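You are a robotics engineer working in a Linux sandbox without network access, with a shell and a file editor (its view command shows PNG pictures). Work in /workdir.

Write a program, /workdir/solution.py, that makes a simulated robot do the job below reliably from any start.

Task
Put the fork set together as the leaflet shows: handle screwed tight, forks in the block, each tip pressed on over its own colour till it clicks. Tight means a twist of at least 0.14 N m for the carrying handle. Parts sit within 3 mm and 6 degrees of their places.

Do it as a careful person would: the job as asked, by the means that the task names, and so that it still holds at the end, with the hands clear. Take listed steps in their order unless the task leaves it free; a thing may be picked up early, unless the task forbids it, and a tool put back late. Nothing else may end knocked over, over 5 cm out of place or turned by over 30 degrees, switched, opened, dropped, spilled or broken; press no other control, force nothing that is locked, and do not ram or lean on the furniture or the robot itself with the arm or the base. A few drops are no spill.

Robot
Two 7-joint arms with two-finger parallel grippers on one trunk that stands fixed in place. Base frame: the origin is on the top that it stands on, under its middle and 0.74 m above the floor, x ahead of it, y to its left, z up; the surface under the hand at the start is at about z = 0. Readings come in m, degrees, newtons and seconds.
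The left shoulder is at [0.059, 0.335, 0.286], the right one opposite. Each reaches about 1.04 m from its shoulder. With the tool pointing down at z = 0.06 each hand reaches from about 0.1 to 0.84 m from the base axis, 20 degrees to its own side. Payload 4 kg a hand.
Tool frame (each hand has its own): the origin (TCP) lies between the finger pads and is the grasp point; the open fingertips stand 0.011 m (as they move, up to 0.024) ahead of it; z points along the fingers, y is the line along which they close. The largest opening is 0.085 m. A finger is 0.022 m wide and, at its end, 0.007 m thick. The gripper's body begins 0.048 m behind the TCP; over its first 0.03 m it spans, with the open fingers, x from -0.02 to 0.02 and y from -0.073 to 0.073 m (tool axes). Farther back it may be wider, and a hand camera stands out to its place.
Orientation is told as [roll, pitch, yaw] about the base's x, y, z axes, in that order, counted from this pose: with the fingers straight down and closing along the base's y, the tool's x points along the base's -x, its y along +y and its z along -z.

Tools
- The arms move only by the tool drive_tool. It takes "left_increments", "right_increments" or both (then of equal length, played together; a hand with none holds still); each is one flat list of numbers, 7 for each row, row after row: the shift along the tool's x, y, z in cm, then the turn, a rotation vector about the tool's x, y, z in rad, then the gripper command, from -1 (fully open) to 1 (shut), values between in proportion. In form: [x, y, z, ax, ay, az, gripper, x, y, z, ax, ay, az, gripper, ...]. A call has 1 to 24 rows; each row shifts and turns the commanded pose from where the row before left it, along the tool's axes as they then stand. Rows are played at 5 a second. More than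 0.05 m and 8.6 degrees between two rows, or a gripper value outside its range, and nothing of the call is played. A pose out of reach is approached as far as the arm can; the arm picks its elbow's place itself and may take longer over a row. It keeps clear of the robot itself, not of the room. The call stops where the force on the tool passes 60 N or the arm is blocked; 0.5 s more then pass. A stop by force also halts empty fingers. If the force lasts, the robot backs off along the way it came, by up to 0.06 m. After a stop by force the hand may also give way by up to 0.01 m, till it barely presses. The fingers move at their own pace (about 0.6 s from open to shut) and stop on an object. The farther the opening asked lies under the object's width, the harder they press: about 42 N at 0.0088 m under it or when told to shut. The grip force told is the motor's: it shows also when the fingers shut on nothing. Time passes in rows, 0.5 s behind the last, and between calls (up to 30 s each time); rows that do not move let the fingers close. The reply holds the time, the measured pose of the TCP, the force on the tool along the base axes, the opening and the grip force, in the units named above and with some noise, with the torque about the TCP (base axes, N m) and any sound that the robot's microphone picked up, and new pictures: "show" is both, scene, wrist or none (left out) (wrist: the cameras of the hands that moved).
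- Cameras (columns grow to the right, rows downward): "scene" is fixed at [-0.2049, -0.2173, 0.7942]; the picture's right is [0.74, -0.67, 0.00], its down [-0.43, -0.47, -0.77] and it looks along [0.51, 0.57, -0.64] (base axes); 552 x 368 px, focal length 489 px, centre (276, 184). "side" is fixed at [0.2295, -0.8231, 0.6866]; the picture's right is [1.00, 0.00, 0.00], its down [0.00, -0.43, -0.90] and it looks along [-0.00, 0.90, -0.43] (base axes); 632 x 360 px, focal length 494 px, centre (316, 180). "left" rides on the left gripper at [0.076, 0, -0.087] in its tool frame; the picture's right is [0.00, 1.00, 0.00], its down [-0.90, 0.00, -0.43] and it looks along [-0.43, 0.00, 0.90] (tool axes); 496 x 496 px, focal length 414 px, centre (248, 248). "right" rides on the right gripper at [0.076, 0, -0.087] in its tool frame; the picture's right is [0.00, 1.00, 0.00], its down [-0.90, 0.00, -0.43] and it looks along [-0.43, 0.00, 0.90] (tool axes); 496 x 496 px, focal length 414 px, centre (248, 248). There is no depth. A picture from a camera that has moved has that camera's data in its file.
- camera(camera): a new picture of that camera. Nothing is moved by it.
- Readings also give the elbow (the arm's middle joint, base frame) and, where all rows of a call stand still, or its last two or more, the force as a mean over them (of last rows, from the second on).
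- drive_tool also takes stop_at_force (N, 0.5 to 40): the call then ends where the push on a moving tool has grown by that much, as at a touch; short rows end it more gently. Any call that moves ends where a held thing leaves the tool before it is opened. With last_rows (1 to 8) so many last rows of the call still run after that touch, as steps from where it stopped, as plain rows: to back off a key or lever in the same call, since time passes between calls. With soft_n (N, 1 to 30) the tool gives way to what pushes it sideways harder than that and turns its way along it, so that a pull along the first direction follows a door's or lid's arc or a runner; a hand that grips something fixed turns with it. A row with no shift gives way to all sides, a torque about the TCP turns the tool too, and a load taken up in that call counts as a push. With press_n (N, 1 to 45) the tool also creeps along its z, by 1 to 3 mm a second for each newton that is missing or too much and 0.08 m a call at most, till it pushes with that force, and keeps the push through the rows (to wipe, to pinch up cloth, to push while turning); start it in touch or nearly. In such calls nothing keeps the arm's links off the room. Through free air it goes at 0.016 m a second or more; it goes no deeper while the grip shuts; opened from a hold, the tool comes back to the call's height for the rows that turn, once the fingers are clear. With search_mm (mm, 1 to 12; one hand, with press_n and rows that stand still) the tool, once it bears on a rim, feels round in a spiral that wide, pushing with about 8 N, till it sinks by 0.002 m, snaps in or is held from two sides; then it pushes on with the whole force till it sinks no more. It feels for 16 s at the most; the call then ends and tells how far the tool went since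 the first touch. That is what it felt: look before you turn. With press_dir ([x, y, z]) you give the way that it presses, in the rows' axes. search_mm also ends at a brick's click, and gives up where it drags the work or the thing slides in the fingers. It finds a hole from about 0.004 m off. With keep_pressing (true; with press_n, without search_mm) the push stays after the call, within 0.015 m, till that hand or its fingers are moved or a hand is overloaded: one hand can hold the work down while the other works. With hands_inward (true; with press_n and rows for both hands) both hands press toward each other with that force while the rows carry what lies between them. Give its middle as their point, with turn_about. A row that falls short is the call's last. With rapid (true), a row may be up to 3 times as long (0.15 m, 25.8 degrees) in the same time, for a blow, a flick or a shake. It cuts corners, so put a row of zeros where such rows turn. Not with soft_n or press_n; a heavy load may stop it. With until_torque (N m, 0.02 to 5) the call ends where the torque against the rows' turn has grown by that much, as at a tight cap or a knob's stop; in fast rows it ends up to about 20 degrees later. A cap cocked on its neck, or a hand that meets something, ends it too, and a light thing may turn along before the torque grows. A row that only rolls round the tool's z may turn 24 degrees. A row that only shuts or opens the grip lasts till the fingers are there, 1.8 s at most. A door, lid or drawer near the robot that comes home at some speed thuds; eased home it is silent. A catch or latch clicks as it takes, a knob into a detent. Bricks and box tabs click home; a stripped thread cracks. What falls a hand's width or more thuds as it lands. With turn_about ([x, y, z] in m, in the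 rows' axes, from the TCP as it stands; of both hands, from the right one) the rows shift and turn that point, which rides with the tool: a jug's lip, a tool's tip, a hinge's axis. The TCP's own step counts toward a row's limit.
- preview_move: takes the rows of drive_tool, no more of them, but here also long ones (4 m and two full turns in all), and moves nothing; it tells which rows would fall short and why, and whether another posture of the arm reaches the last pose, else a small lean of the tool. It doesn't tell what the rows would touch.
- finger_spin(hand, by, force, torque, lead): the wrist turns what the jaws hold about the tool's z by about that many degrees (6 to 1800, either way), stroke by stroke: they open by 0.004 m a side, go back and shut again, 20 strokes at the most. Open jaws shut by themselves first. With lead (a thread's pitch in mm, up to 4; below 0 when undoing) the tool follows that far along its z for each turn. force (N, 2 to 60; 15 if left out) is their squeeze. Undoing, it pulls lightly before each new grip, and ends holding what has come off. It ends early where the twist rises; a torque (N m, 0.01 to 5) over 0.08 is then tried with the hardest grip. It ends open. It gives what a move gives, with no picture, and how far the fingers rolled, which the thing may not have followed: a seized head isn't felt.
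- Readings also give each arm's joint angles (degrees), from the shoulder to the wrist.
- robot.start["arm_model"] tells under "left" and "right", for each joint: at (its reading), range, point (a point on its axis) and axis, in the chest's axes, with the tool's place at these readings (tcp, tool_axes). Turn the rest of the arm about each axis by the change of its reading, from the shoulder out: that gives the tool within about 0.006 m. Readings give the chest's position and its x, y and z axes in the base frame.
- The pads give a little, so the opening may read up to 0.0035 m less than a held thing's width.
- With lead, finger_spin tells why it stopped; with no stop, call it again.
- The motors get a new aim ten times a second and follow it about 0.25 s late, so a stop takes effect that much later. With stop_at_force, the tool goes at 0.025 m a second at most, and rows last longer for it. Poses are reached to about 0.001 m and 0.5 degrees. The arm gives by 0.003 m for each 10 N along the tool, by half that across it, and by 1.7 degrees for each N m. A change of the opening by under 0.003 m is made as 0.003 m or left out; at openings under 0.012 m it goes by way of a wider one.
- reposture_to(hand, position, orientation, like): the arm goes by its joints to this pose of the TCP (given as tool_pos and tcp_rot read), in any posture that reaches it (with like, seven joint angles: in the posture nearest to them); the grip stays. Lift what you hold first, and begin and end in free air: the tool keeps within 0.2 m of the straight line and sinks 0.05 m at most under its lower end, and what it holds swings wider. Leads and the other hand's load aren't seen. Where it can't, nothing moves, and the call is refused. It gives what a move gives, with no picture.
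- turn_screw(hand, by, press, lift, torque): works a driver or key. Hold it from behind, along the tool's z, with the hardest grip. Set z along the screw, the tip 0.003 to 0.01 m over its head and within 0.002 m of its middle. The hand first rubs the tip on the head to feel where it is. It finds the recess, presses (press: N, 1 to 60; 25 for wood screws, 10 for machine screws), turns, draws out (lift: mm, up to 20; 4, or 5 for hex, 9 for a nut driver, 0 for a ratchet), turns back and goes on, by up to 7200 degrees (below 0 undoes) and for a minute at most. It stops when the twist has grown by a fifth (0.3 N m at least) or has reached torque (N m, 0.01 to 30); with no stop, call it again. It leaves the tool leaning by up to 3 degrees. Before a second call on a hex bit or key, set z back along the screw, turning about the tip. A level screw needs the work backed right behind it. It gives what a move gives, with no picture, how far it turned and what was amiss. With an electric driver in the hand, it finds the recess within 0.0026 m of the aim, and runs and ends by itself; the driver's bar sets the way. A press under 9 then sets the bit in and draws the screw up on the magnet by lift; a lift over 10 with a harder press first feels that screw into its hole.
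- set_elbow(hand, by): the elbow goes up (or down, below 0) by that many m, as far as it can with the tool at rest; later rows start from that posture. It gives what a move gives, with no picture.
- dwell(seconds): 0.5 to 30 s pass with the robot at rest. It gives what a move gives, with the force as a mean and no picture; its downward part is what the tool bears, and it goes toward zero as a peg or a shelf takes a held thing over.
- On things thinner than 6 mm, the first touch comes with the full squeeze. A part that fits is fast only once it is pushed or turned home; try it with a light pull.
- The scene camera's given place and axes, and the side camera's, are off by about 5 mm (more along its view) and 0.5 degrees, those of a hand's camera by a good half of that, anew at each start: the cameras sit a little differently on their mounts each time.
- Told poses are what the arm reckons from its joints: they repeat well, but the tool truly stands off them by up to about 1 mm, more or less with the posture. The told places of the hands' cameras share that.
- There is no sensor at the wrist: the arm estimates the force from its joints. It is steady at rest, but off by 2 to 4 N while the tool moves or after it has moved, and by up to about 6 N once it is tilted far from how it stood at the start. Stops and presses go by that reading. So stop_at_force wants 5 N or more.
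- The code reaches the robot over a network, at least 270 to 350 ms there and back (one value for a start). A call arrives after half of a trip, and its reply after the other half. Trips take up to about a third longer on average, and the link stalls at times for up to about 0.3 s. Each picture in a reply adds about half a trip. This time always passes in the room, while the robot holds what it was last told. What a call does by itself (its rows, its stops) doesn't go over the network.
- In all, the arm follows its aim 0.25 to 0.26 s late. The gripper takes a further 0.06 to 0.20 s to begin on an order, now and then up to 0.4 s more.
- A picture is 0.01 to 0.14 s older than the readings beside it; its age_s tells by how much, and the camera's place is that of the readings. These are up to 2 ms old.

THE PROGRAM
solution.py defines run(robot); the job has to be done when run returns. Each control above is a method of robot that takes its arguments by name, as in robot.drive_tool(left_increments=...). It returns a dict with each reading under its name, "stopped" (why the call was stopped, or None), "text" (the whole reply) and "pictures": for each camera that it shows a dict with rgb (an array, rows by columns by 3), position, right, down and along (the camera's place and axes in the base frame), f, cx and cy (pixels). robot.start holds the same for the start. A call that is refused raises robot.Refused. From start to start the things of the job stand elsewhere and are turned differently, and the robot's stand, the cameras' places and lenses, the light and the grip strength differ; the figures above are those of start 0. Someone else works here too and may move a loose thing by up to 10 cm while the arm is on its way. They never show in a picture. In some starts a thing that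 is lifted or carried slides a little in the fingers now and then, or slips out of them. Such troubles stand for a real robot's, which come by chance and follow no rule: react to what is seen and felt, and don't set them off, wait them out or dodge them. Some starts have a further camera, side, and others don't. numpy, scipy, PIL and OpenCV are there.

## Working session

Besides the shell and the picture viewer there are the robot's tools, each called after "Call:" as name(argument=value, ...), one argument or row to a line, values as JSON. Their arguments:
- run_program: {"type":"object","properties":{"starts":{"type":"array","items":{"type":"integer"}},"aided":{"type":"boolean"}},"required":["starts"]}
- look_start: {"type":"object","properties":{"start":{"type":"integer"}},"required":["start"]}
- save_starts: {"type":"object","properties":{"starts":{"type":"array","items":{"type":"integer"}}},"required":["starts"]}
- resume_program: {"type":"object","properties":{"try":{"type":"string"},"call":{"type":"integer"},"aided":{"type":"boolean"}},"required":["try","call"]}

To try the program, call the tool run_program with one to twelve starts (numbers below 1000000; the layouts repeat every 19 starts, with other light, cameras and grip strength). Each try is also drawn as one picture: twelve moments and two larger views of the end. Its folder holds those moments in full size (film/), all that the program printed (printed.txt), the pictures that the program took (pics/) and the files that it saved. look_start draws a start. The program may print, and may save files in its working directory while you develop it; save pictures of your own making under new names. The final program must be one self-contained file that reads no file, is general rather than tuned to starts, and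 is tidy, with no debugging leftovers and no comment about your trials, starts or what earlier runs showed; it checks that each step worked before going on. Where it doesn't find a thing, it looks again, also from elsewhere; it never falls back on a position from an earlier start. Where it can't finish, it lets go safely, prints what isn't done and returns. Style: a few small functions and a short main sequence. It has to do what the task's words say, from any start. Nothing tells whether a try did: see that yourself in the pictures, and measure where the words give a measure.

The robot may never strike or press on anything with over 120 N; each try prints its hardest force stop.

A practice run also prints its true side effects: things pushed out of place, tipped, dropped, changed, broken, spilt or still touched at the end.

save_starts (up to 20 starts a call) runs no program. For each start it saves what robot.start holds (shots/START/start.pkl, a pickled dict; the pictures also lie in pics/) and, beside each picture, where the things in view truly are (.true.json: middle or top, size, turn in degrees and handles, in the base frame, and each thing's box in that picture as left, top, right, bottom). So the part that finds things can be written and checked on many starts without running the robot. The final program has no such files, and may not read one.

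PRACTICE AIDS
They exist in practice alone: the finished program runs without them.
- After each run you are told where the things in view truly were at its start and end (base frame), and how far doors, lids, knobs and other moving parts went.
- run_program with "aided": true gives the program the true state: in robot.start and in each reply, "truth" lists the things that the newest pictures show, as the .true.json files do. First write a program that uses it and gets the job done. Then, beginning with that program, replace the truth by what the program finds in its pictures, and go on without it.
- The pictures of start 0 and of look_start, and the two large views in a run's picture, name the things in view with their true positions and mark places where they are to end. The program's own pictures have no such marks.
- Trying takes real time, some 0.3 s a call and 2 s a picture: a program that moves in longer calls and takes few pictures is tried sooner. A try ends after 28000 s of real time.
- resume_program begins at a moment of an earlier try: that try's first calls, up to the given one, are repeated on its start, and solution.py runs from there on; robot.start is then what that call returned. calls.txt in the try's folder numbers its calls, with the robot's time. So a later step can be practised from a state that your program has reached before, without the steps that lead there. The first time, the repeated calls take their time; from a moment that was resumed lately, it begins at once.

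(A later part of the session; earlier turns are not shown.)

```bash
cd /workdir; ls; ls dev runs view | head -150
```

```text
dev
pics
runs
shots
solution.py
start0
view
dev:
base0.py
e1.py
e2.py
e3.py
e4.py
e5.py
kin0.py
m1.py
m2.py
m3.py
m4.py
m5.py
mont.py
summ.py
summ.txt
summ2.py
t1.py
x0.py

runs:
002_start0
003_start0
004_start12
005_start12
006_start12
007_start12
008_start12

view:
a.jpg
b.jpg
scenesA.jpg
scenesB.jpg
```

```bash
cd /workdir; cat dev/base0.py; cat dev/kin0.py; cat dev/x0.py; cat dev/m3.py; cat dev/summ2.py; python dev/summ2.py
```

```text
import numpy as np, cv2, pickle, time
from scipy.spatial.transform import Rotation as Rot
DOWN = np.diag([-1.0, 1.0, -1.0])
def rot(axis, deg): return Rot.from_euler(axis, deg, degrees=True).as_matrix()
def unit(v): v=np.asarray(v,float); return v/np.linalg.norm(v)
class Rig:
    def __init__(s, robot):
        s.robot=robot; s.last=robot.start; s.grip={h:(-1.0 if robot.start[h+'_gripper_force']<5 else 1.0) for h in('left','right')}; s.log=[]
    def pose(s,h): return np.array(s.last[h+'_tool_pos']), rot('xyz',s.last[h+'_tcp_rot'])@DOWN
    def call(s,name,**k):
        s.last=getattr(s.robot,name)(**k)
        if s.last.get('stopped'): print('  STOPPED',name,s.last['stopped'])
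        return s.last
    def rows(s,h,p1,R1,step=0.04,turn=8.0,n=None):
        p,R=s.pose(h); p1=np.asarray(p1,float)
        rv=Rot.from_matrix(R.T@R1).as_rotvec()
        n=n or int(max(1,np.ceil(np.linalg.norm(p1-p)/step),np.ceil(np.degrees(np.linalg.norm(rv))/turn)))
        out=[]
        for i in range(n):
            Ri=R@Rot.from_rotvec(rv*i/n).as_matrix()
            out.append([*(Ri.T@(p1-p)/n*100),*(rv/n),s.grip[h]])
        return out
    def move(s,h,p1,R1=None,step=0.04,turn=8.0,**k):
        if R1 is None: R1=s.pose(h)[1]
        rows=s.rows(h,p1,R1,step,turn)
        for i in range(0,len(rows),24):
            r=s.call('drive_tool',**{h+'_increments':[float(x) for row in rows[i:i+24] for x in row]},**k)
            if r['stopped']: break
        p,R=s.pose(h)
        print(f"t={r['t']} {h} at",p,'err',np.round((p-p1)*1e3,1),np.round(np.degrees(Rot.from_matrix(R@R1.T).as_rotvec()),1),'q',r[h+'_joint angles'],'F',r[h+'_wrist_force'],'gap',r[h+'_finger_gap'])
        return r
    def jaws(s,h,gap,n=1):
        s.grip[h]=float(np.clip(1-2*gap/0.085,-1,1))
        r=s.call('drive_tool',**{h+'_increments':[0,0,0,0,0,0,s.grip[h]]*n})
        print(f"t={r['t']} jaws",gap,r[h+'_finger_gap'],r[h+'_gripper_force'],r[h+'_wrist_force'])
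        return r
    def snap(s,c,tag=''):
        r=s.robot.camera(camera=c); s.shot=r
        s.log.append((tag,c,r,{k:v for k,v in s.last.items() if k!='pictures'}))
        return r['pictures'][c]
    def save(s): pickle.dump(s.log,open('log.pkl','wb'))
    def goto(s,h,p,R,like=None):
        k={} if like is None else {'like':[float(x) for x in like]}
        r=s.call('reposture_to',hand=h,position=[float(x) for x in p],orientation=[float(x) for x in Rot.from_matrix(R@DOWN).as_euler('xyz',degrees=True)],**k)
        pp,RR=s.pose(h)
        print(f"t={r['t']} goto {h} at",pp,'err',np.round((pp-p)*1e3,1),np.round(np.degrees(Rot.from_matrix(RR@R.T).as_rotvec()),1),'q',r[h+'_joint angles'],'F',r[h+'_wrist_force'])
        return r
CAM=np.array([0.076,0,-0.087]); ALONG=unit([-0.43,0,0.903])
def view(target,R,d): return np.asarray(target)-R@(CAM+ALONG*d)
class Kin:
    def __init__(s, start, h):
        m=start['arm_model'][h]; c=np.array(start['chest position']); A=np.array(start['chest axes'])
        s.at=np.array(m['at']); s.lo,s.hi=np.array(m['range']).T
        s.point=np.array(m['point'])@A+c; s.axis=np.array([unit(a) for a in m['axis']])@A
        s.tcp=np.array(m['tcp'])@A+c; s.R=(np.array(m['tool_axes'])@A).T
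    def fk(s,q):
        turns=Rot.from_rotvec(s.axis*np.radians(q-s.at)[:,None]).as_matrix()
        R,t=np.eye(3),np.zeros(3); P=[];A=[]
        for T,p,a in zip(turns,s.point,s.axis):
            P.append(R@p+t);A.append(R@a)
            t=t+R@(p-T@p);R=R@T
        return R@s.tcp+t,R@s.R,np.array(P),np.array(A)
    def ik(s,p,R,q3=0.0):
        _,R0,P0,A0=s.fk(np.zeros(7)); sg=np.sign(A0[:,2]+A0[:,1])
        W=p-R[:,2]*np.linalg.norm(s.tcp-s.point[5]); d=W-P0[1]
        a,b,c=P0[3,2]-P0[1,2],P0[5,2]-P0[3,2],np.linalg.norm(d)
        if not abs(a-b)<c<a+b: return []
        q=np.zeros(7); q[0]=sg[0]*np.degrees(np.arctan2(d[1],d[0])); q[2]=q3
        q[1]=np.degrees(np.arccos(d[2]/c)-np.arccos((a*a+c*c-b*b)/(2*a*c))); q[3]=180-np.degrees(np.arccos((a*a+b*b-c*c)/(2*a*b)))
        for _ in range(20):
            _,Rq,P,A=s.fk(q); e=W-P[5]
            if np.linalg.norm(e)<2e-4: break
            J=np.cross(A,P[5]-P)[[0,1,3]].T
            q[[0,1,3]]+=np.clip(np.degrees(np.linalg.solve(J.T@J+1e-5*np.eye(3),J.T@e)),-20,20)
        else: return []
        F=Rq@R0.T
        e=Rot.from_matrix(F.T@R@R0.T).as_euler('ZYZ',degrees=True); out=[]
        for w in (e,e*[1,-1,1]+[180,0,180]):
            qq=q.copy(); qq[4:]=(w*sg[4:]+180)%360-180; out.append(qq)
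        return out
    def margin(s,q): return min((q-s.lo).min(),(s.hi-q).min())
def go(g,h,p,R,q3=0,flip=None):
    k=Kin(g.robot.start,h) if 'arm_model' in g.robot.start else Kin(pickle.load(open('/workdir/shots/0/start.pkl','rb')),h)
    p=np.asarray(p,float); qs=k.ik(p,R,q3); q0=np.array(g.last[h+'_joint angles'])
    q=qs[flip] if flip is not None else min(qs,key=lambda q:np.abs(q-q0).max()+1000*(k.margin(q)<3))
    print('   like',np.round(q,1))
    try: return g.goto(h,p,R,q)
    except g.robot.Refused as e: print('REFUSED',e)
def tr(g,name,c='scene'):
    g.snap(c,name); o=[]
    for t in g.shot['truth']:
        if name in t['name']:
            o.append(t)
            if not (name=='dipping' and t['centre'][2]==0.03): print('     TRUTH',t['name'],t['centre'],t['yaw'],t['tilt'],t['foot_top_z'])
    return o
def extra(r,h='left'): print('     ',{k:v for k,v in r.items() if not k.endswith(('_pos','_rot','elbow','angles','axes','position','_gap','gripper_force','z of','wrist_force')) and k not in('text','pictures','truth','t') and not k.startswith('right' if h=='left' else 'left')})
def pad(): print('\n'*2500)
import re,glob
np.set_printoptions(precision=1,suppress=True,linewidth=170)
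st=pickle.load(open(f'shots/0/start.pkl','rb')); K={h:Kin(st,h) for h in('left','right')}
def sim(k,q0,q1,W=np.ones(7),n=30):
    p0,R0=k.fk(q0)[:2]; p1,R1=k.fk(q1)[:2]; rv=Rot.from_matrix(R0.T@R1).as_rotvec(); q=q0.copy()
    for s in list(np.linspace(0,1,n+1)[1:])+[1,1]:
        p,R,P,A=k.fk(q); e=np.r_[p0+(p1-p0)*s-p,Rot.from_matrix(R0@Rot.from_rotvec(rv*s).as_matrix()@R.T).as_rotvec()]
        J=np.r_[np.cross(A,p-P).T,A.T]*W
        q+=np.degrees(W*(J.T@np.linalg.solve(J@J.T+1e-5*np.eye(6),e)))
    return q
for f in sorted(glob.glob('runs/00[3457]*/printed.txt')):
    last={}
    for l in open(f):
        m=re.match(r't=(\S+) (goto )?(left|right) at.* q (\[[^]]*\])',l)
        if not m: continue
        q=np.array(eval(m[4])); h=m[3]
        if h in last and not m[2] and np.abs(q-last[h]).max()>14: 
            s=sim(K[h],last[h],q); print(f[5:8],m[1],h[0],last[h],'->',q,'pinv q1,q3',s[[0,2]],'elbow diff mm',round(np.linalg.norm(K[h].fk(q)[2][3]-K[h].fk(s)[2][3])*1e3))
        last[h]=q
import json,glob,pickle,sys,numpy as np
names={}
for s in range(19):
    d=pickle.load(open(f'shots/{s}/start.pkl','rb'))
    th={}
    for f in glob.glob(f'shots/{s}/pics/*.true.json'):
        for t in json.load(open(f))['things']:
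            th[(t['name'],tuple(t['centre']))]=t
    out=[]
    forks=sorted([t for t in th.values() if t['name']=='dipping fork'],key=lambda t:t['centre'][1])
    for k in sorted(th):
        t=th[k]; names[t['name']]=t['size']
        if t['name']=='dipping fork': continue
        if 'tip' in t['name']: out.append(f"{t['name'][0]}({t['centre'][0]:.2f},{t['centre'][1]:.2f})"+('' if t['tilt']==0 else 'TILT'))
        elif t['name'] in('fork block','leaflet','notched rest','carrying handle','small shallot'): out.append(f"{t['name'].split()[-1].upper()}({t['centre'][0]:.3f},{t['centre'][1]:.3f},{t['yaw']:.0f})")
    print(s,' '.join(sorted(out)),'F',len(forks),forks[0]['centre'][:2] if forks else '',forks[-1]['centre'][:2] if forks else '',forks[0]['yaw'] if forks else '')
    print('     ',d['left_joint angles'],d['right_joint angles'],[ (p['f'],p['rgb'].shape[:2]) for p in d['pictures'].values()], d['arm_model']['left']['point'][0],d['arm_model']['right']['point'][0])
print(names)
0 BLOCK(0.350,0.285,-90) HANDLE(0.350,0.051,113) SHALLOT(0.371,-0.058,-115) b(0.27,0.45) g(0.23,0.33) p(0.27,0.07) r(0.45,0.29) w(0.24,0.37) y(0.14,0.24) F 6 [0.343, 0.518] [0.343, 0.723] -90.0
      [-9.8, 1.8, 15.1, 83.7, -0.4, 94.5, -155.0] [47.0, 37.3, 1.3, 52.8, -0.8, 89.9, 134.1] [(489.2, (368, 552)), (413.8, (496, 496)), (413.8, (496, 496)), (494.5, (360, 632))] [0.06, 0.33, -0.1283] [0.06, -0.33, -0.1283]
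1 HANDLE(0.252,0.051,115) SHALLOT(0.371,-0.058,-115) b(0.26,0.33) g(0.16,0.39) p(0.44,0.47) r(0.23,0.27) w(0.18,0.29) y(0.19,0.21) F 6 [0.272, 0.505] [0.224, 0.704] -76.0
      [-1.2, 9.4, 34.9, 82.9, -5.3, 89.4, -144.3] [50.2, 24.9, 0.5, 73.8, -0.2, 81.2, 130.3] [(505.5, (368, 552)), (413.8, (496, 496)), (413.8, (496, 496)), (442.4, (360, 632))] [0.06, 0.33, -0.1283] [0.06, -0.33, -0.1283]
2 HANDLE(0.476,0.169,12) SHALLOT(0.371,-0.058,-115) b(0.14,0.41) g(0.48,0.29) p(0.22,0.10) r(0.31,0.05) w(0.43,0.39) y(0.43,0.45) F 6 [0.288, 0.517] [0.269, 0.721] -85.0
      [-41.8, 4.7, 33.3, 86.4, -2.6, 89.7, -105.1] [52.8, 26.1, 3.0, 72.0, -1.2, 81.9, 130.4] [(492.3, (368, 552)), (413.8, (496, 496)), (413.8, (496, 496)), (404.4, (360, 632))] [0.06, 0.33, -0.1283] [0.06, -0.33, -0.1283]
3 BLOCK(0.400,-0.065,-90) HANDLE(0.185,-0.009,-119) LEAFLET(0.604,0.170,-90) REST(0.382,0.252,-81) b(0.56,-0.16) g(0.27,-0.03) p(0.14,-0.16) r(0.30,0.05) w(0.30,-0.28) y(0.27,0.22) F 6 [0.379, 0.147] [0.347, 0.35] -81.0
      [40.8, -3.2, 12.9, 92.6, 0.7, 90.5, 152.1] [27.5, 24.4, -12.4, 57.2, 5.2, 98.9, 142.0] [(471.2, (368, 552)), (413.8, (496, 496)), (413.8, (496, 496)), (415.4, (360, 632))] [0.06, 0.33, -0.1283] [0.06, -0.33, -0.1283]
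4 BLOCK(0.400,0.035,-90) HANDLE(0.218,-0.001,162) LEAFLET(0.611,0.264,-85) REST(0.371,0.363,-83) b(0.32,0.07) g(0.45,-0.17) p(0.30,0.02) r(0.25,-0.19) w(0.29,0.20) y(0.22,-0.13) F 6 [0.363, 0.259] [0.34, 0.463] -83.0
      [-1.0, 1.1, -11.9, 96.8, 0.2, 82.0, 169.2] [41.3, 15.8, -1.8, 71.0, 0.5, 93.2, 137.0] [(417.7, (368, 552)), (413.8, (496, 496)), (413.8, (496, 496)), (494.5, (360, 632))] [0.06, 0.33, -0.1283] [0.06, -0.33, -0.1283]
5 BLOCK(0.400,-0.065,-90) HANDLE(0.203,-0.096,-175) LEAFLET(0.627,0.204,-89) REST(0.411,0.294,-93) b(0.25,0.05) g(0.25,-0.17) p(0.32,-0.18) r(0.29,-0.02) w(0.39,-0.32) y(0.17,0.03) F 6 [0.387, 0.192] [0.396, 0.397] -93.0
      [-19.3, 7.2, -39.0, 93.5, 4.6, 80.9, 159.9] [13.8, 3.6, -19.5, 84.7, 1.2, 91.9, 146.8] [(505.5, (368, 552)), (413.8, (496, 496)), (413.8, (496, 496)), (407.9, (360, 632))] [0.06, 0.33, -0.1283] [0.06, -0.33, -0.1283]
6 BLOCK(0.400,-0.065,-90) HANDLE(0.171,-0.017,21) LEAFLET(0.635,0.220,-90) REST(0.306,0.269,-106) b(0.27,-0.15) g(0.28,-0.05) p(0.32,-0.03) r(0.51,-0.30) w(0.29,-0.23) y(0.52,-0.08) F 6 [0.259, 0.176] [0.315, 0.373] -106.0
      [-90.3, -16.6, -70.5, 90.0, -15.7, 95.5, -161.1] [40.6, 12.0, 1.7, 69.2, -0.3, 98.6, 141.2] [(464.9, (368, 552)), (413.8, (496, 496)), (413.8, (496, 496)), (494.5, (360, 632))] [0.06, 0.33, -0.1283] [0.06, -0.33, -0.1283]
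7 HANDLE(0.286,0.312,66) SHALLOT(0.421,-0.008,-115) b(0.20,0.21) g(0.40,0.08) p(0.21,0.42) r(0.47,0.10) w(0.14,0.35) y(0.26,0.49) F 6 [0.248, 0.583] [0.297, 0.782] -104.0
      [-56.5, 4.8, 17.1, 90.8, -1.4, 84.6, -106.2] [48.4, 23.1, 0.3, 76.7, -0.1, 80.2, 131.9] [(495.2, (368, 552)), (413.8, (496, 496)), (413.8, (496, 496)), (446.5, (360, 632))] [0.06, 0.33, -0.1283] [0.06, -0.33, -0.1283]
8 HANDLE(0.277,0.282,50) SHALLOT(0.421,-0.008,-115) b(0.39,0.08) g(0.17,0.14) p(0.30,0.16) r(0.19,0.41) w(0.26,0.16) y(0.18,0.30) F 6 [0.363, 0.543] [0.366, 0.748] -91.0
      [-8.3, 8.3, 34.6, 78.9, -4.7, 94.1, -137.7] [51.8, 28.0, -0.4, 50.4, 0.2, 101.6, 127.8] [(438.3, (368, 552)), (413.8, (496, 496)), (413.8, (496, 496)), (494.5, (360, 632))] [0.06, 0.33, -0.1283] [0.06, -0.33, -0.1283]
9 BLOCK(0.400,-0.065,-90) HANDLE(0.269,0.084,-125) LEAFLET(0.630,0.214,-89) REST(0.406,0.288,-94) b(0.42,-0.32) g(0.23,-0.24) p(0.18,0.20) r(0.51,-0.27) w(0.39,-0.26) y(0.19,-0.20) F 6 [0.38, 0.187] [0.394, 0.392] -94.0
      [-127.9, -43.7, -73.1, 88.0, -42.5, 102.8, -130.9] [44.9, 18.5, 0.4, 79.2, -0.2, 82.2, 135.5] [(266.9, (368, 552)), (413.8, (496, 496)), (413.8, (496, 496)), (387.0, (360, 632))] [0.06, 0.33, -0.1283] [0.06, -0.33, -0.1283]
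10 BLOCK(0.400,-0.065,-90) HANDLE(0.269,-0.294,-77) LEAFLET(0.635,0.220,-90) REST(0.371,0.256,-92) b(0.49,0.09) g(0.34,-0.28) p(0.29,-0.09) r(0.28,0.03) w(0.27,-0.04) y(0.22,-0.05) F 6 [0.348, 0.154] [0.355, 0.359] -92.0
      [2.7, 13.1, -26.0, 83.0, 5.7, 85.2, 151.4] [-46.3, 22.0, -87.0, 88.3, 22.0, 90.4, 139.7] [(453.3, (368, 552)), (413.8, (496, 496)), (413.8, (496, 496)), (494.5, (360, 632))] [0.06, 0.33, -0.1283] [0.06, -0.33, -0.1283]
11 HANDLE(0.317,-0.009,67) SHALLOT(0.371,-0.108,-115) b(0.26,0.31) g(0.13,-0.01) p(0.25,0.13) r(0.14,0.24) w(0.20,0.21) y(0.15,0.58) F 6 [0.344, 0.445] [0.32, 0.648] -83.0
      [-12.0, 4.5, 22.8, 90.4, -1.8, 85.4, -145.0] [49.4, 21.3, 3.5, 74.7, -1.3, 84.1, 134.0] [(452.5, (368, 552)), (413.8, (496, 496)), (413.8, (496, 496)), (494.5, (360, 632))] [0.06, 0.33, -0.1283] [0.06, -0.33, -0.1283]
12 BLOCK(0.400,-0.065,-90) HANDLE(0.269,-0.077,-121) REST(0.312,0.282,-71) b(0.16,-0.16) g(0.25,0.06) p(0.22,-0.19) r(0.55,-0.24) w(0.20,0.03) y(0.53,-0.12) F 6 [0.327, 0.179] [0.261, 0.372] -71.0
      [23.5, -9.1, 2.0, 90.5, 0.3, 98.7, 158.6] [40.6, 12.8, 0.6, 76.0, -0.2, 91.2, 140.0] [(451.5, (368, 552)), (413.8, (496, 496)), (413.8, (496, 496)), (394.0, (360, 632))] [0.06, 0.33, -0.1283] [0.06, -0.33, -0.1283]
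13 BLOCK(0.400,-0.065,-90) HANDLE(0.341,-0.287,176) LEAFLET(0.631,0.191,-89) REST(0.356,0.251,-88) b(0.29,-0.04) g(0.28,-0.21) p(0.22,-0.11) r(0.17,-0.10) w(0.21,-0.01) y(0.49,0.11) F 6 [0.341, 0.148] [0.333, 0.353] -88.0
      [16.2, 2.1, -15.1, 91.9, 0.6, 86.0, 148.6] [16.0, 2.2, -15.4, 83.8, 0.6, 94.2, 148.6] [(284.2, (368, 552)), (413.8, (496, 496)), (413.8, (496, 496)), (405.6, (360, 632))] [0.06, 0.33, -0.1283] [0.06, -0.33, -0.1283]
14 BLOCK(0.350,0.235,-90) HANDLE(0.216,0.133,92) SHALLOT(0.371,-0.108,-115) b(0.23,0.03) g(0.27,0.25) p(0.27,0.06) r(0.25,0.32) w(0.17,0.42) y(0.21,0.28) F 6 [0.357, 0.463] [0.36, 0.668] -91.0
      [-3.4, 0.5, 9.0, 84.3, -0.1, 95.1, -167.6] [47.9, 22.6, 0.2, 77.5, -0.1, 79.9, 132.3] [(425.6, (368, 552)), (413.8, (496, 496)), (413.8, (496, 496)), (442.8, (360, 632))] [0.06, 0.33, -0.1283] [0.06, -0.33, -0.1283]
15 BLOCK(0.400,0.335,-90) HANDLE(0.512,0.083,-29) LEAFLET(0.609,0.583,-89) REST(0.385,0.652,-96) b(0.32,0.31) g(0.24,0.45) p(0.22,0.52) r(0.27,0.12) w(0.27,0.40) y(0.31,0.25) F 6 [0.356, 0.552] [0.376, 0.756] -96.0
      [-8.0, 5.9, 24.7, 93.2, -2.5, 81.4, -146.9] [47.6, 20.7, 1.4, 65.0, -0.5, 94.2, 133.7] [(505.5, (368, 552)), (413.8, (496, 496)), (413.8, (496, 496)), (494.5, (360, 632))] [0.06, 0.33, -0.1283] [0.06, -0.33, -0.1283]
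16 BLOCK(0.300,-0.065,-90) HANDLE(0.197,-0.245,86) LEAFLET(0.535,0.220,-90) REST(0.310,0.291,-84) b(0.19,0.09) g(0.22,-0.12) p(0.08,-0.06) r(0.42,-0.04) w(0.38,-0.35) y(0.09,0.06) F 6 [0.302, 0.187] [0.279, 0.391] -84.0
      [24.8, -5.4, 0.1, 93.5, 0.0, 91.9, 155.4] [12.3, 6.3, -24.4, 86.7, 2.6, 87.5, 143.3] [(505.5, (368, 552)), (413.8, (496, 496)), (413.8, (496, 496)), (459.0, (360, 632))] [0.06, 0.33, -0.1283] [0.06, -0.33, -0.1283]
17 BLOCK(0.400,-0.065,-90) HANDLE(0.130,-0.128,142) LEAFLET(0.608,0.204,-91) REST(0.328,0.292,-84) b(0.28,-0.14) g(0.30,-0.20) p(0.27,0.05) r(0.26,-0.22) w(0.23,0.11) y(0.28,-0.08) F 6 [0.32, 0.188] [0.297, 0.392] -84.0
      [31.0, -7.3, 6.6, 95.0, 0.8, 92.2, 155.5] [26.8, 12.5, -15.7, 85.5, 3.2, 82.4, 137.5] [(428.4, (368, 552)), (413.8, (496, 496)), (413.8, (496, 496)), (494.5, (360, 632))] [0.06, 0.33, -0.1283] [0.06, -0.33, -0.1283]
18 HANDLE(0.158,0.188,-71) LEAFLET(0.534,0.469,-90) REST(0.312,0.567,-82) b(0.08,0.16) g(0.18,0.35) p(0.17,0.52) r(0.19,0.01) w(0.13,0.08) y(0.04,0.23) F 6 [0.307, 0.463] [0.278, 0.665] -82.0
      [-19.3, 4.2, 17.5, 92.2, -1.3, 83.8, -143.0] [47.6, 20.5, 1.7, 65.3, -0.6, 94.2, 133.9] [(412.6, (368, 552)), (413.8, (496, 496)), (413.8, (496, 496)), (494.5, (360, 632))] [0.06, 0.33, -0.1283] [0.06, -0.33, -0.1283]
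{'blue fork tip': [0.017, 0.017, 0.018], 'bouillon cube': [0.015, 0.015, 0.015], 'carrying handle': [0.032, 0.032, 0.11], 'dipping fork': [0.014, 0.014, 0.221], 'fork block': [0.32, 0.104, 0.162], 'green fork tip': [0.017, 0.017, 0.018], 'purple fork tip': [0.017, 0.017, 0.018], 'red fork tip': [0.017, 0.017, 0.018], 'small shallot': [0.024, 0.016, 0.016], 'white fork tip': [0.017, 0.017, 0.018], 'yellow fork tip': [0.017, 0.017, 0.018], 'small peeled clove': [0.024, 0.017, 0.015], 'leaflet': [0.42, 0.193, 0.265], 'notched rest': [0.252, 0.16, 0.031], 'spring onion chunk': [0.022, 0.016, 0.015]}
```

View /workdir/start0/pics/000_scene.png

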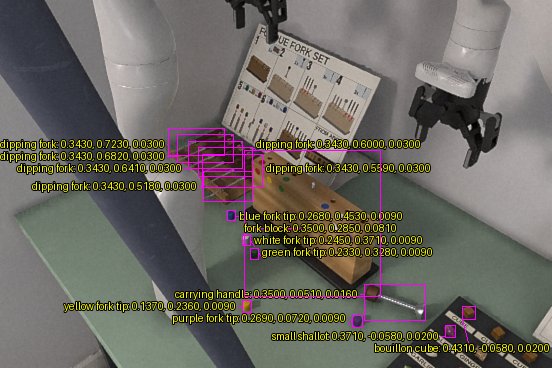

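```bash
cd /workdir; for r in runs/*; do echo $r; ls $r/pics | grep png | tr '\n' ' '; echo; done; cat dev/mont.py; cat dev/m1.py
```

```text
runs/002_start0
000_left.png 000_right.png 000_scene.png 000_side.png 004_right.png 006_right.png 010_right.png 014_left.png 018_left.png 020_left.png 022_left.png 026_left.png 028_left.png 
runs/003_start0
000_left.png 000_right.png 000_scene.png 000_side.png 005_left.png 007_left.png 009_left.png 013_left.png 016_left.png 019_left.png 022_left.png 026_right.png 029_right.png 031_right.png 033_right.png 034_left.png 
runs/004_start12
000_left.png 000_right.png 000_scene.png 000_side.png 011_right.png 013_right.png 020_right.png 021_left.png 024_left.png 026_left.png 032_right.png 034_left.png 037_left.png 039_left.png 042_left.png 
runs/005_start12
000_left.png 000_right.png 000_scene.png 000_side.png 006_left.png 011_left.png 014_left.png 023_right.png 026_right.png 028_right.png 034_left.png 036_right.png 039_right.png 042_right.png 045_right.png 
runs/006_start12
046_right.png 
runs/007_start12
047_right.png 061_right.png 062_left.png 064_right.png 066_right.png 071_right.png 084_right.png 086_right.png 092_right.png 104_right.png 107_right.png 112_right.png 
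runs/008_start12
119_left.png 122_left.png 126_right.png 130_left.png 133_left.png 135_right.png 137_right.png 139_right.png 141_right.png 147_right.png 148_left.png 151_left.png 
import sys,cv2,numpy as np,os
# usage: mont.py out cols size files...
out,cols,size=sys.argv[1],int(sys.argv[2]),int(sys.argv[3])
ims=[]
for f in sys.argv[4:]:
    im=cv2.imread(f); k=size/max(im.shape[:2]); im=cv2.resize(im,None,fx=k,fy=k,interpolation=cv2.INTER_AREA if k<1 else cv2.INTER_CUBIC)
    cv2.putText(im,os.path.basename(f)[:-4],(3,14),0,0.5,(0,255,255),1); ims.append(im)
H=max(i.shape[0] for i in ims); W=max(i.shape[1] for i in ims)
ims=[np.pad(i,((0,H-i.shape[0]),(0,W-i.shape[1]),(0,0))) for i in ims]
while len(ims)%cols: ims.append(ims[0]*0)
cv2.imwrite(out,np.vstack([np.hstack(ims[i:i+cols]) for i in range(0,len(ims),cols)]))
from scipy.optimize import least_squares
np.set_printoptions(precision=2,suppress=True,linewidth=150)
L=pickle.load(open('runs/003_start0/log.pkl','rb'))
def cam(p,x=np.zeros(6)):
    R=np.c_[p['right'],p['down'],p['along']]; R=Rot.from_matrix(R).as_matrix()
    return p['position']+R@x[:3],R@Rot.from_rotvec(x[3:6]).as_matrix()
def proj(p,X,x=np.zeros(6)):
    c,R=cam(p,x); v=(X-c)@R; return v[...,:2]/v[...,2:]*p['f']+[p['cx']-.5,p['cy']-.5]
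for t,c,r,st in L[:9]:
    p=r['pictures'][c]; cc,R=cam(p); Rt=rot('xyz',st[c+'_tcp_rot'])@DOWN
    print(t,(cc-st[c+'_tool_pos'])@Rt*1e3,Rot.from_matrix(Rt.T@R).as_euler('zyx',degrees=True),p['age_s'])
pics=[r['pictures'][c] for t,c,r,_ in L if t in('top','holes','own 14')]
ys=np.array([.131,.093,.055,-.055,-.093,-.131])
X0=np.array([[0.35-0.021,0.285+y,0.15] for y in ys]+[[0.35,0.285+y,0.15] for y in ys])
def patch(p,C,u,v,w,h,res,x=np.zeros(6)):
    a,b=np.meshgrid(np.arange(-w,w+res/2,res),np.arange(-h,h+res/2,res))
    X=C+a[...,None]*u+b[...,None]*v; m=proj(p,X,x).astype(np.float32)
    return cv2.remap(p['rgb'],m,None,cv2.INTER_CUBIC),X
obs=[]
for i,p in enumerate(pics):
    for j,X in enumerate(X0[:6]):
        if i==0 and j not in(1,2): continue
        if i==4 and j<3: continue
        C=X.copy()
        for it in range(3):
            im,G=patch(p,C,np.array([1,0,0]),np.array([0,1,0]),.012,.012,.0002)
            im=im.astype(float); ref=np.median(im[50:70,50:70].reshape(-1,3),0); wood=np.median(im[:6,50:].reshape(-1,3),0)
            m=(np.linalg.norm(im-ref,axis=2)<np.linalg.norm(ref-wood)*.5).astype(np.uint8)
            n,lab=cv2.connectedComponents(m); m=lab==lab[60,60]; C=G[m].mean(0)
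        d=2*np.sqrt(m.sum()/np.pi)*.2
        print(i,j,(C-[.35,.285,.15])*1e3,round(d,1))
        if 13<d<16.5: obs.append((i,j,proj(p,C)))
def res(z):
    X=z[6:].reshape(-1,3)
    return np.r_[np.concatenate([proj(pics[i],X[j],z[:6])-u for i,j,u in obs]),z[:3]/.003*.3,z[3:6]/.005*.3]
s=least_squares(res,np.r_[np.zeros(6),X0[:6].ravel()])
print(s.x[:3]*1e3,np.degrees(s.x[3:6]));print((s.x[6:].reshape(-1,3)-[.35,.285,.15])*1e3);print(s.fun)
x=s.x[:6]
def grid(im,res,w,h):
    im=im[:,:,::-1].copy(); im=np.clip(im*1.5,0,255).astype(np.uint8)
    for a in np.arange(-w,w+1e-6,.01):
        u=int(round((a+w)/res)); cv2.line(im,(u,0),(u,8),(0,255,255)); cv2.putText(im,f'{a*1e3:.0f}',(u-8,20),0,.35,(0,255,255))
        for b in np.arange(-h,h+1e-6,.01): cv2.circle(im,(u,int(round((b+h)/res))),1,(0,255,255))
    return im
P={t:r['pictures'][c] for t,c,r,_ in L}
ex,ey,ez=np.eye(3)
o=[grid(patch(P[t],np.array([.343,.6,.03]),ex,-ey,.12,.02,.00015,x)[0],.00015,.12,.02) for t in('fork handles','prongs')]
o.append(grid(patch(P['holes'],np.array([.35,.365,.15]),ey,ex,.12,.04,.00015,x)[0],.00015,.12,.04))
cv2.imwrite('view/a.jpg',np.vstack(o))
o=[grid(patch(P[t],np.array([.42,.1,.37]),ex,-ez,.11,.12,.0005)[0],.0005,.11,.12) for t in('gripper side','gripper front','gripper front 30','gripper front 14')]
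cv2.imwrite('view/b.jpg',np.hstack(o))
```

```bash
cd /workdir; python dev/mont.py view/a.jpg 4 400 runs/002_start0/pics/0{04,06,10}_right.png runs/002_start0/pics/0{14,18,20,22,26,28}_left.png runs/003_start0/pics/0{05,09,13}_left.png; python dev/mont.py view/b.jpg 4 400 runs/005_start12/pics/0{06,11,14,34}_left.png runs/007_start12/pics/0{47,61,64,71,84}_right.png runs/008_start12/pics/1{19,22,30}_left.png
```

```text
(no output)
```

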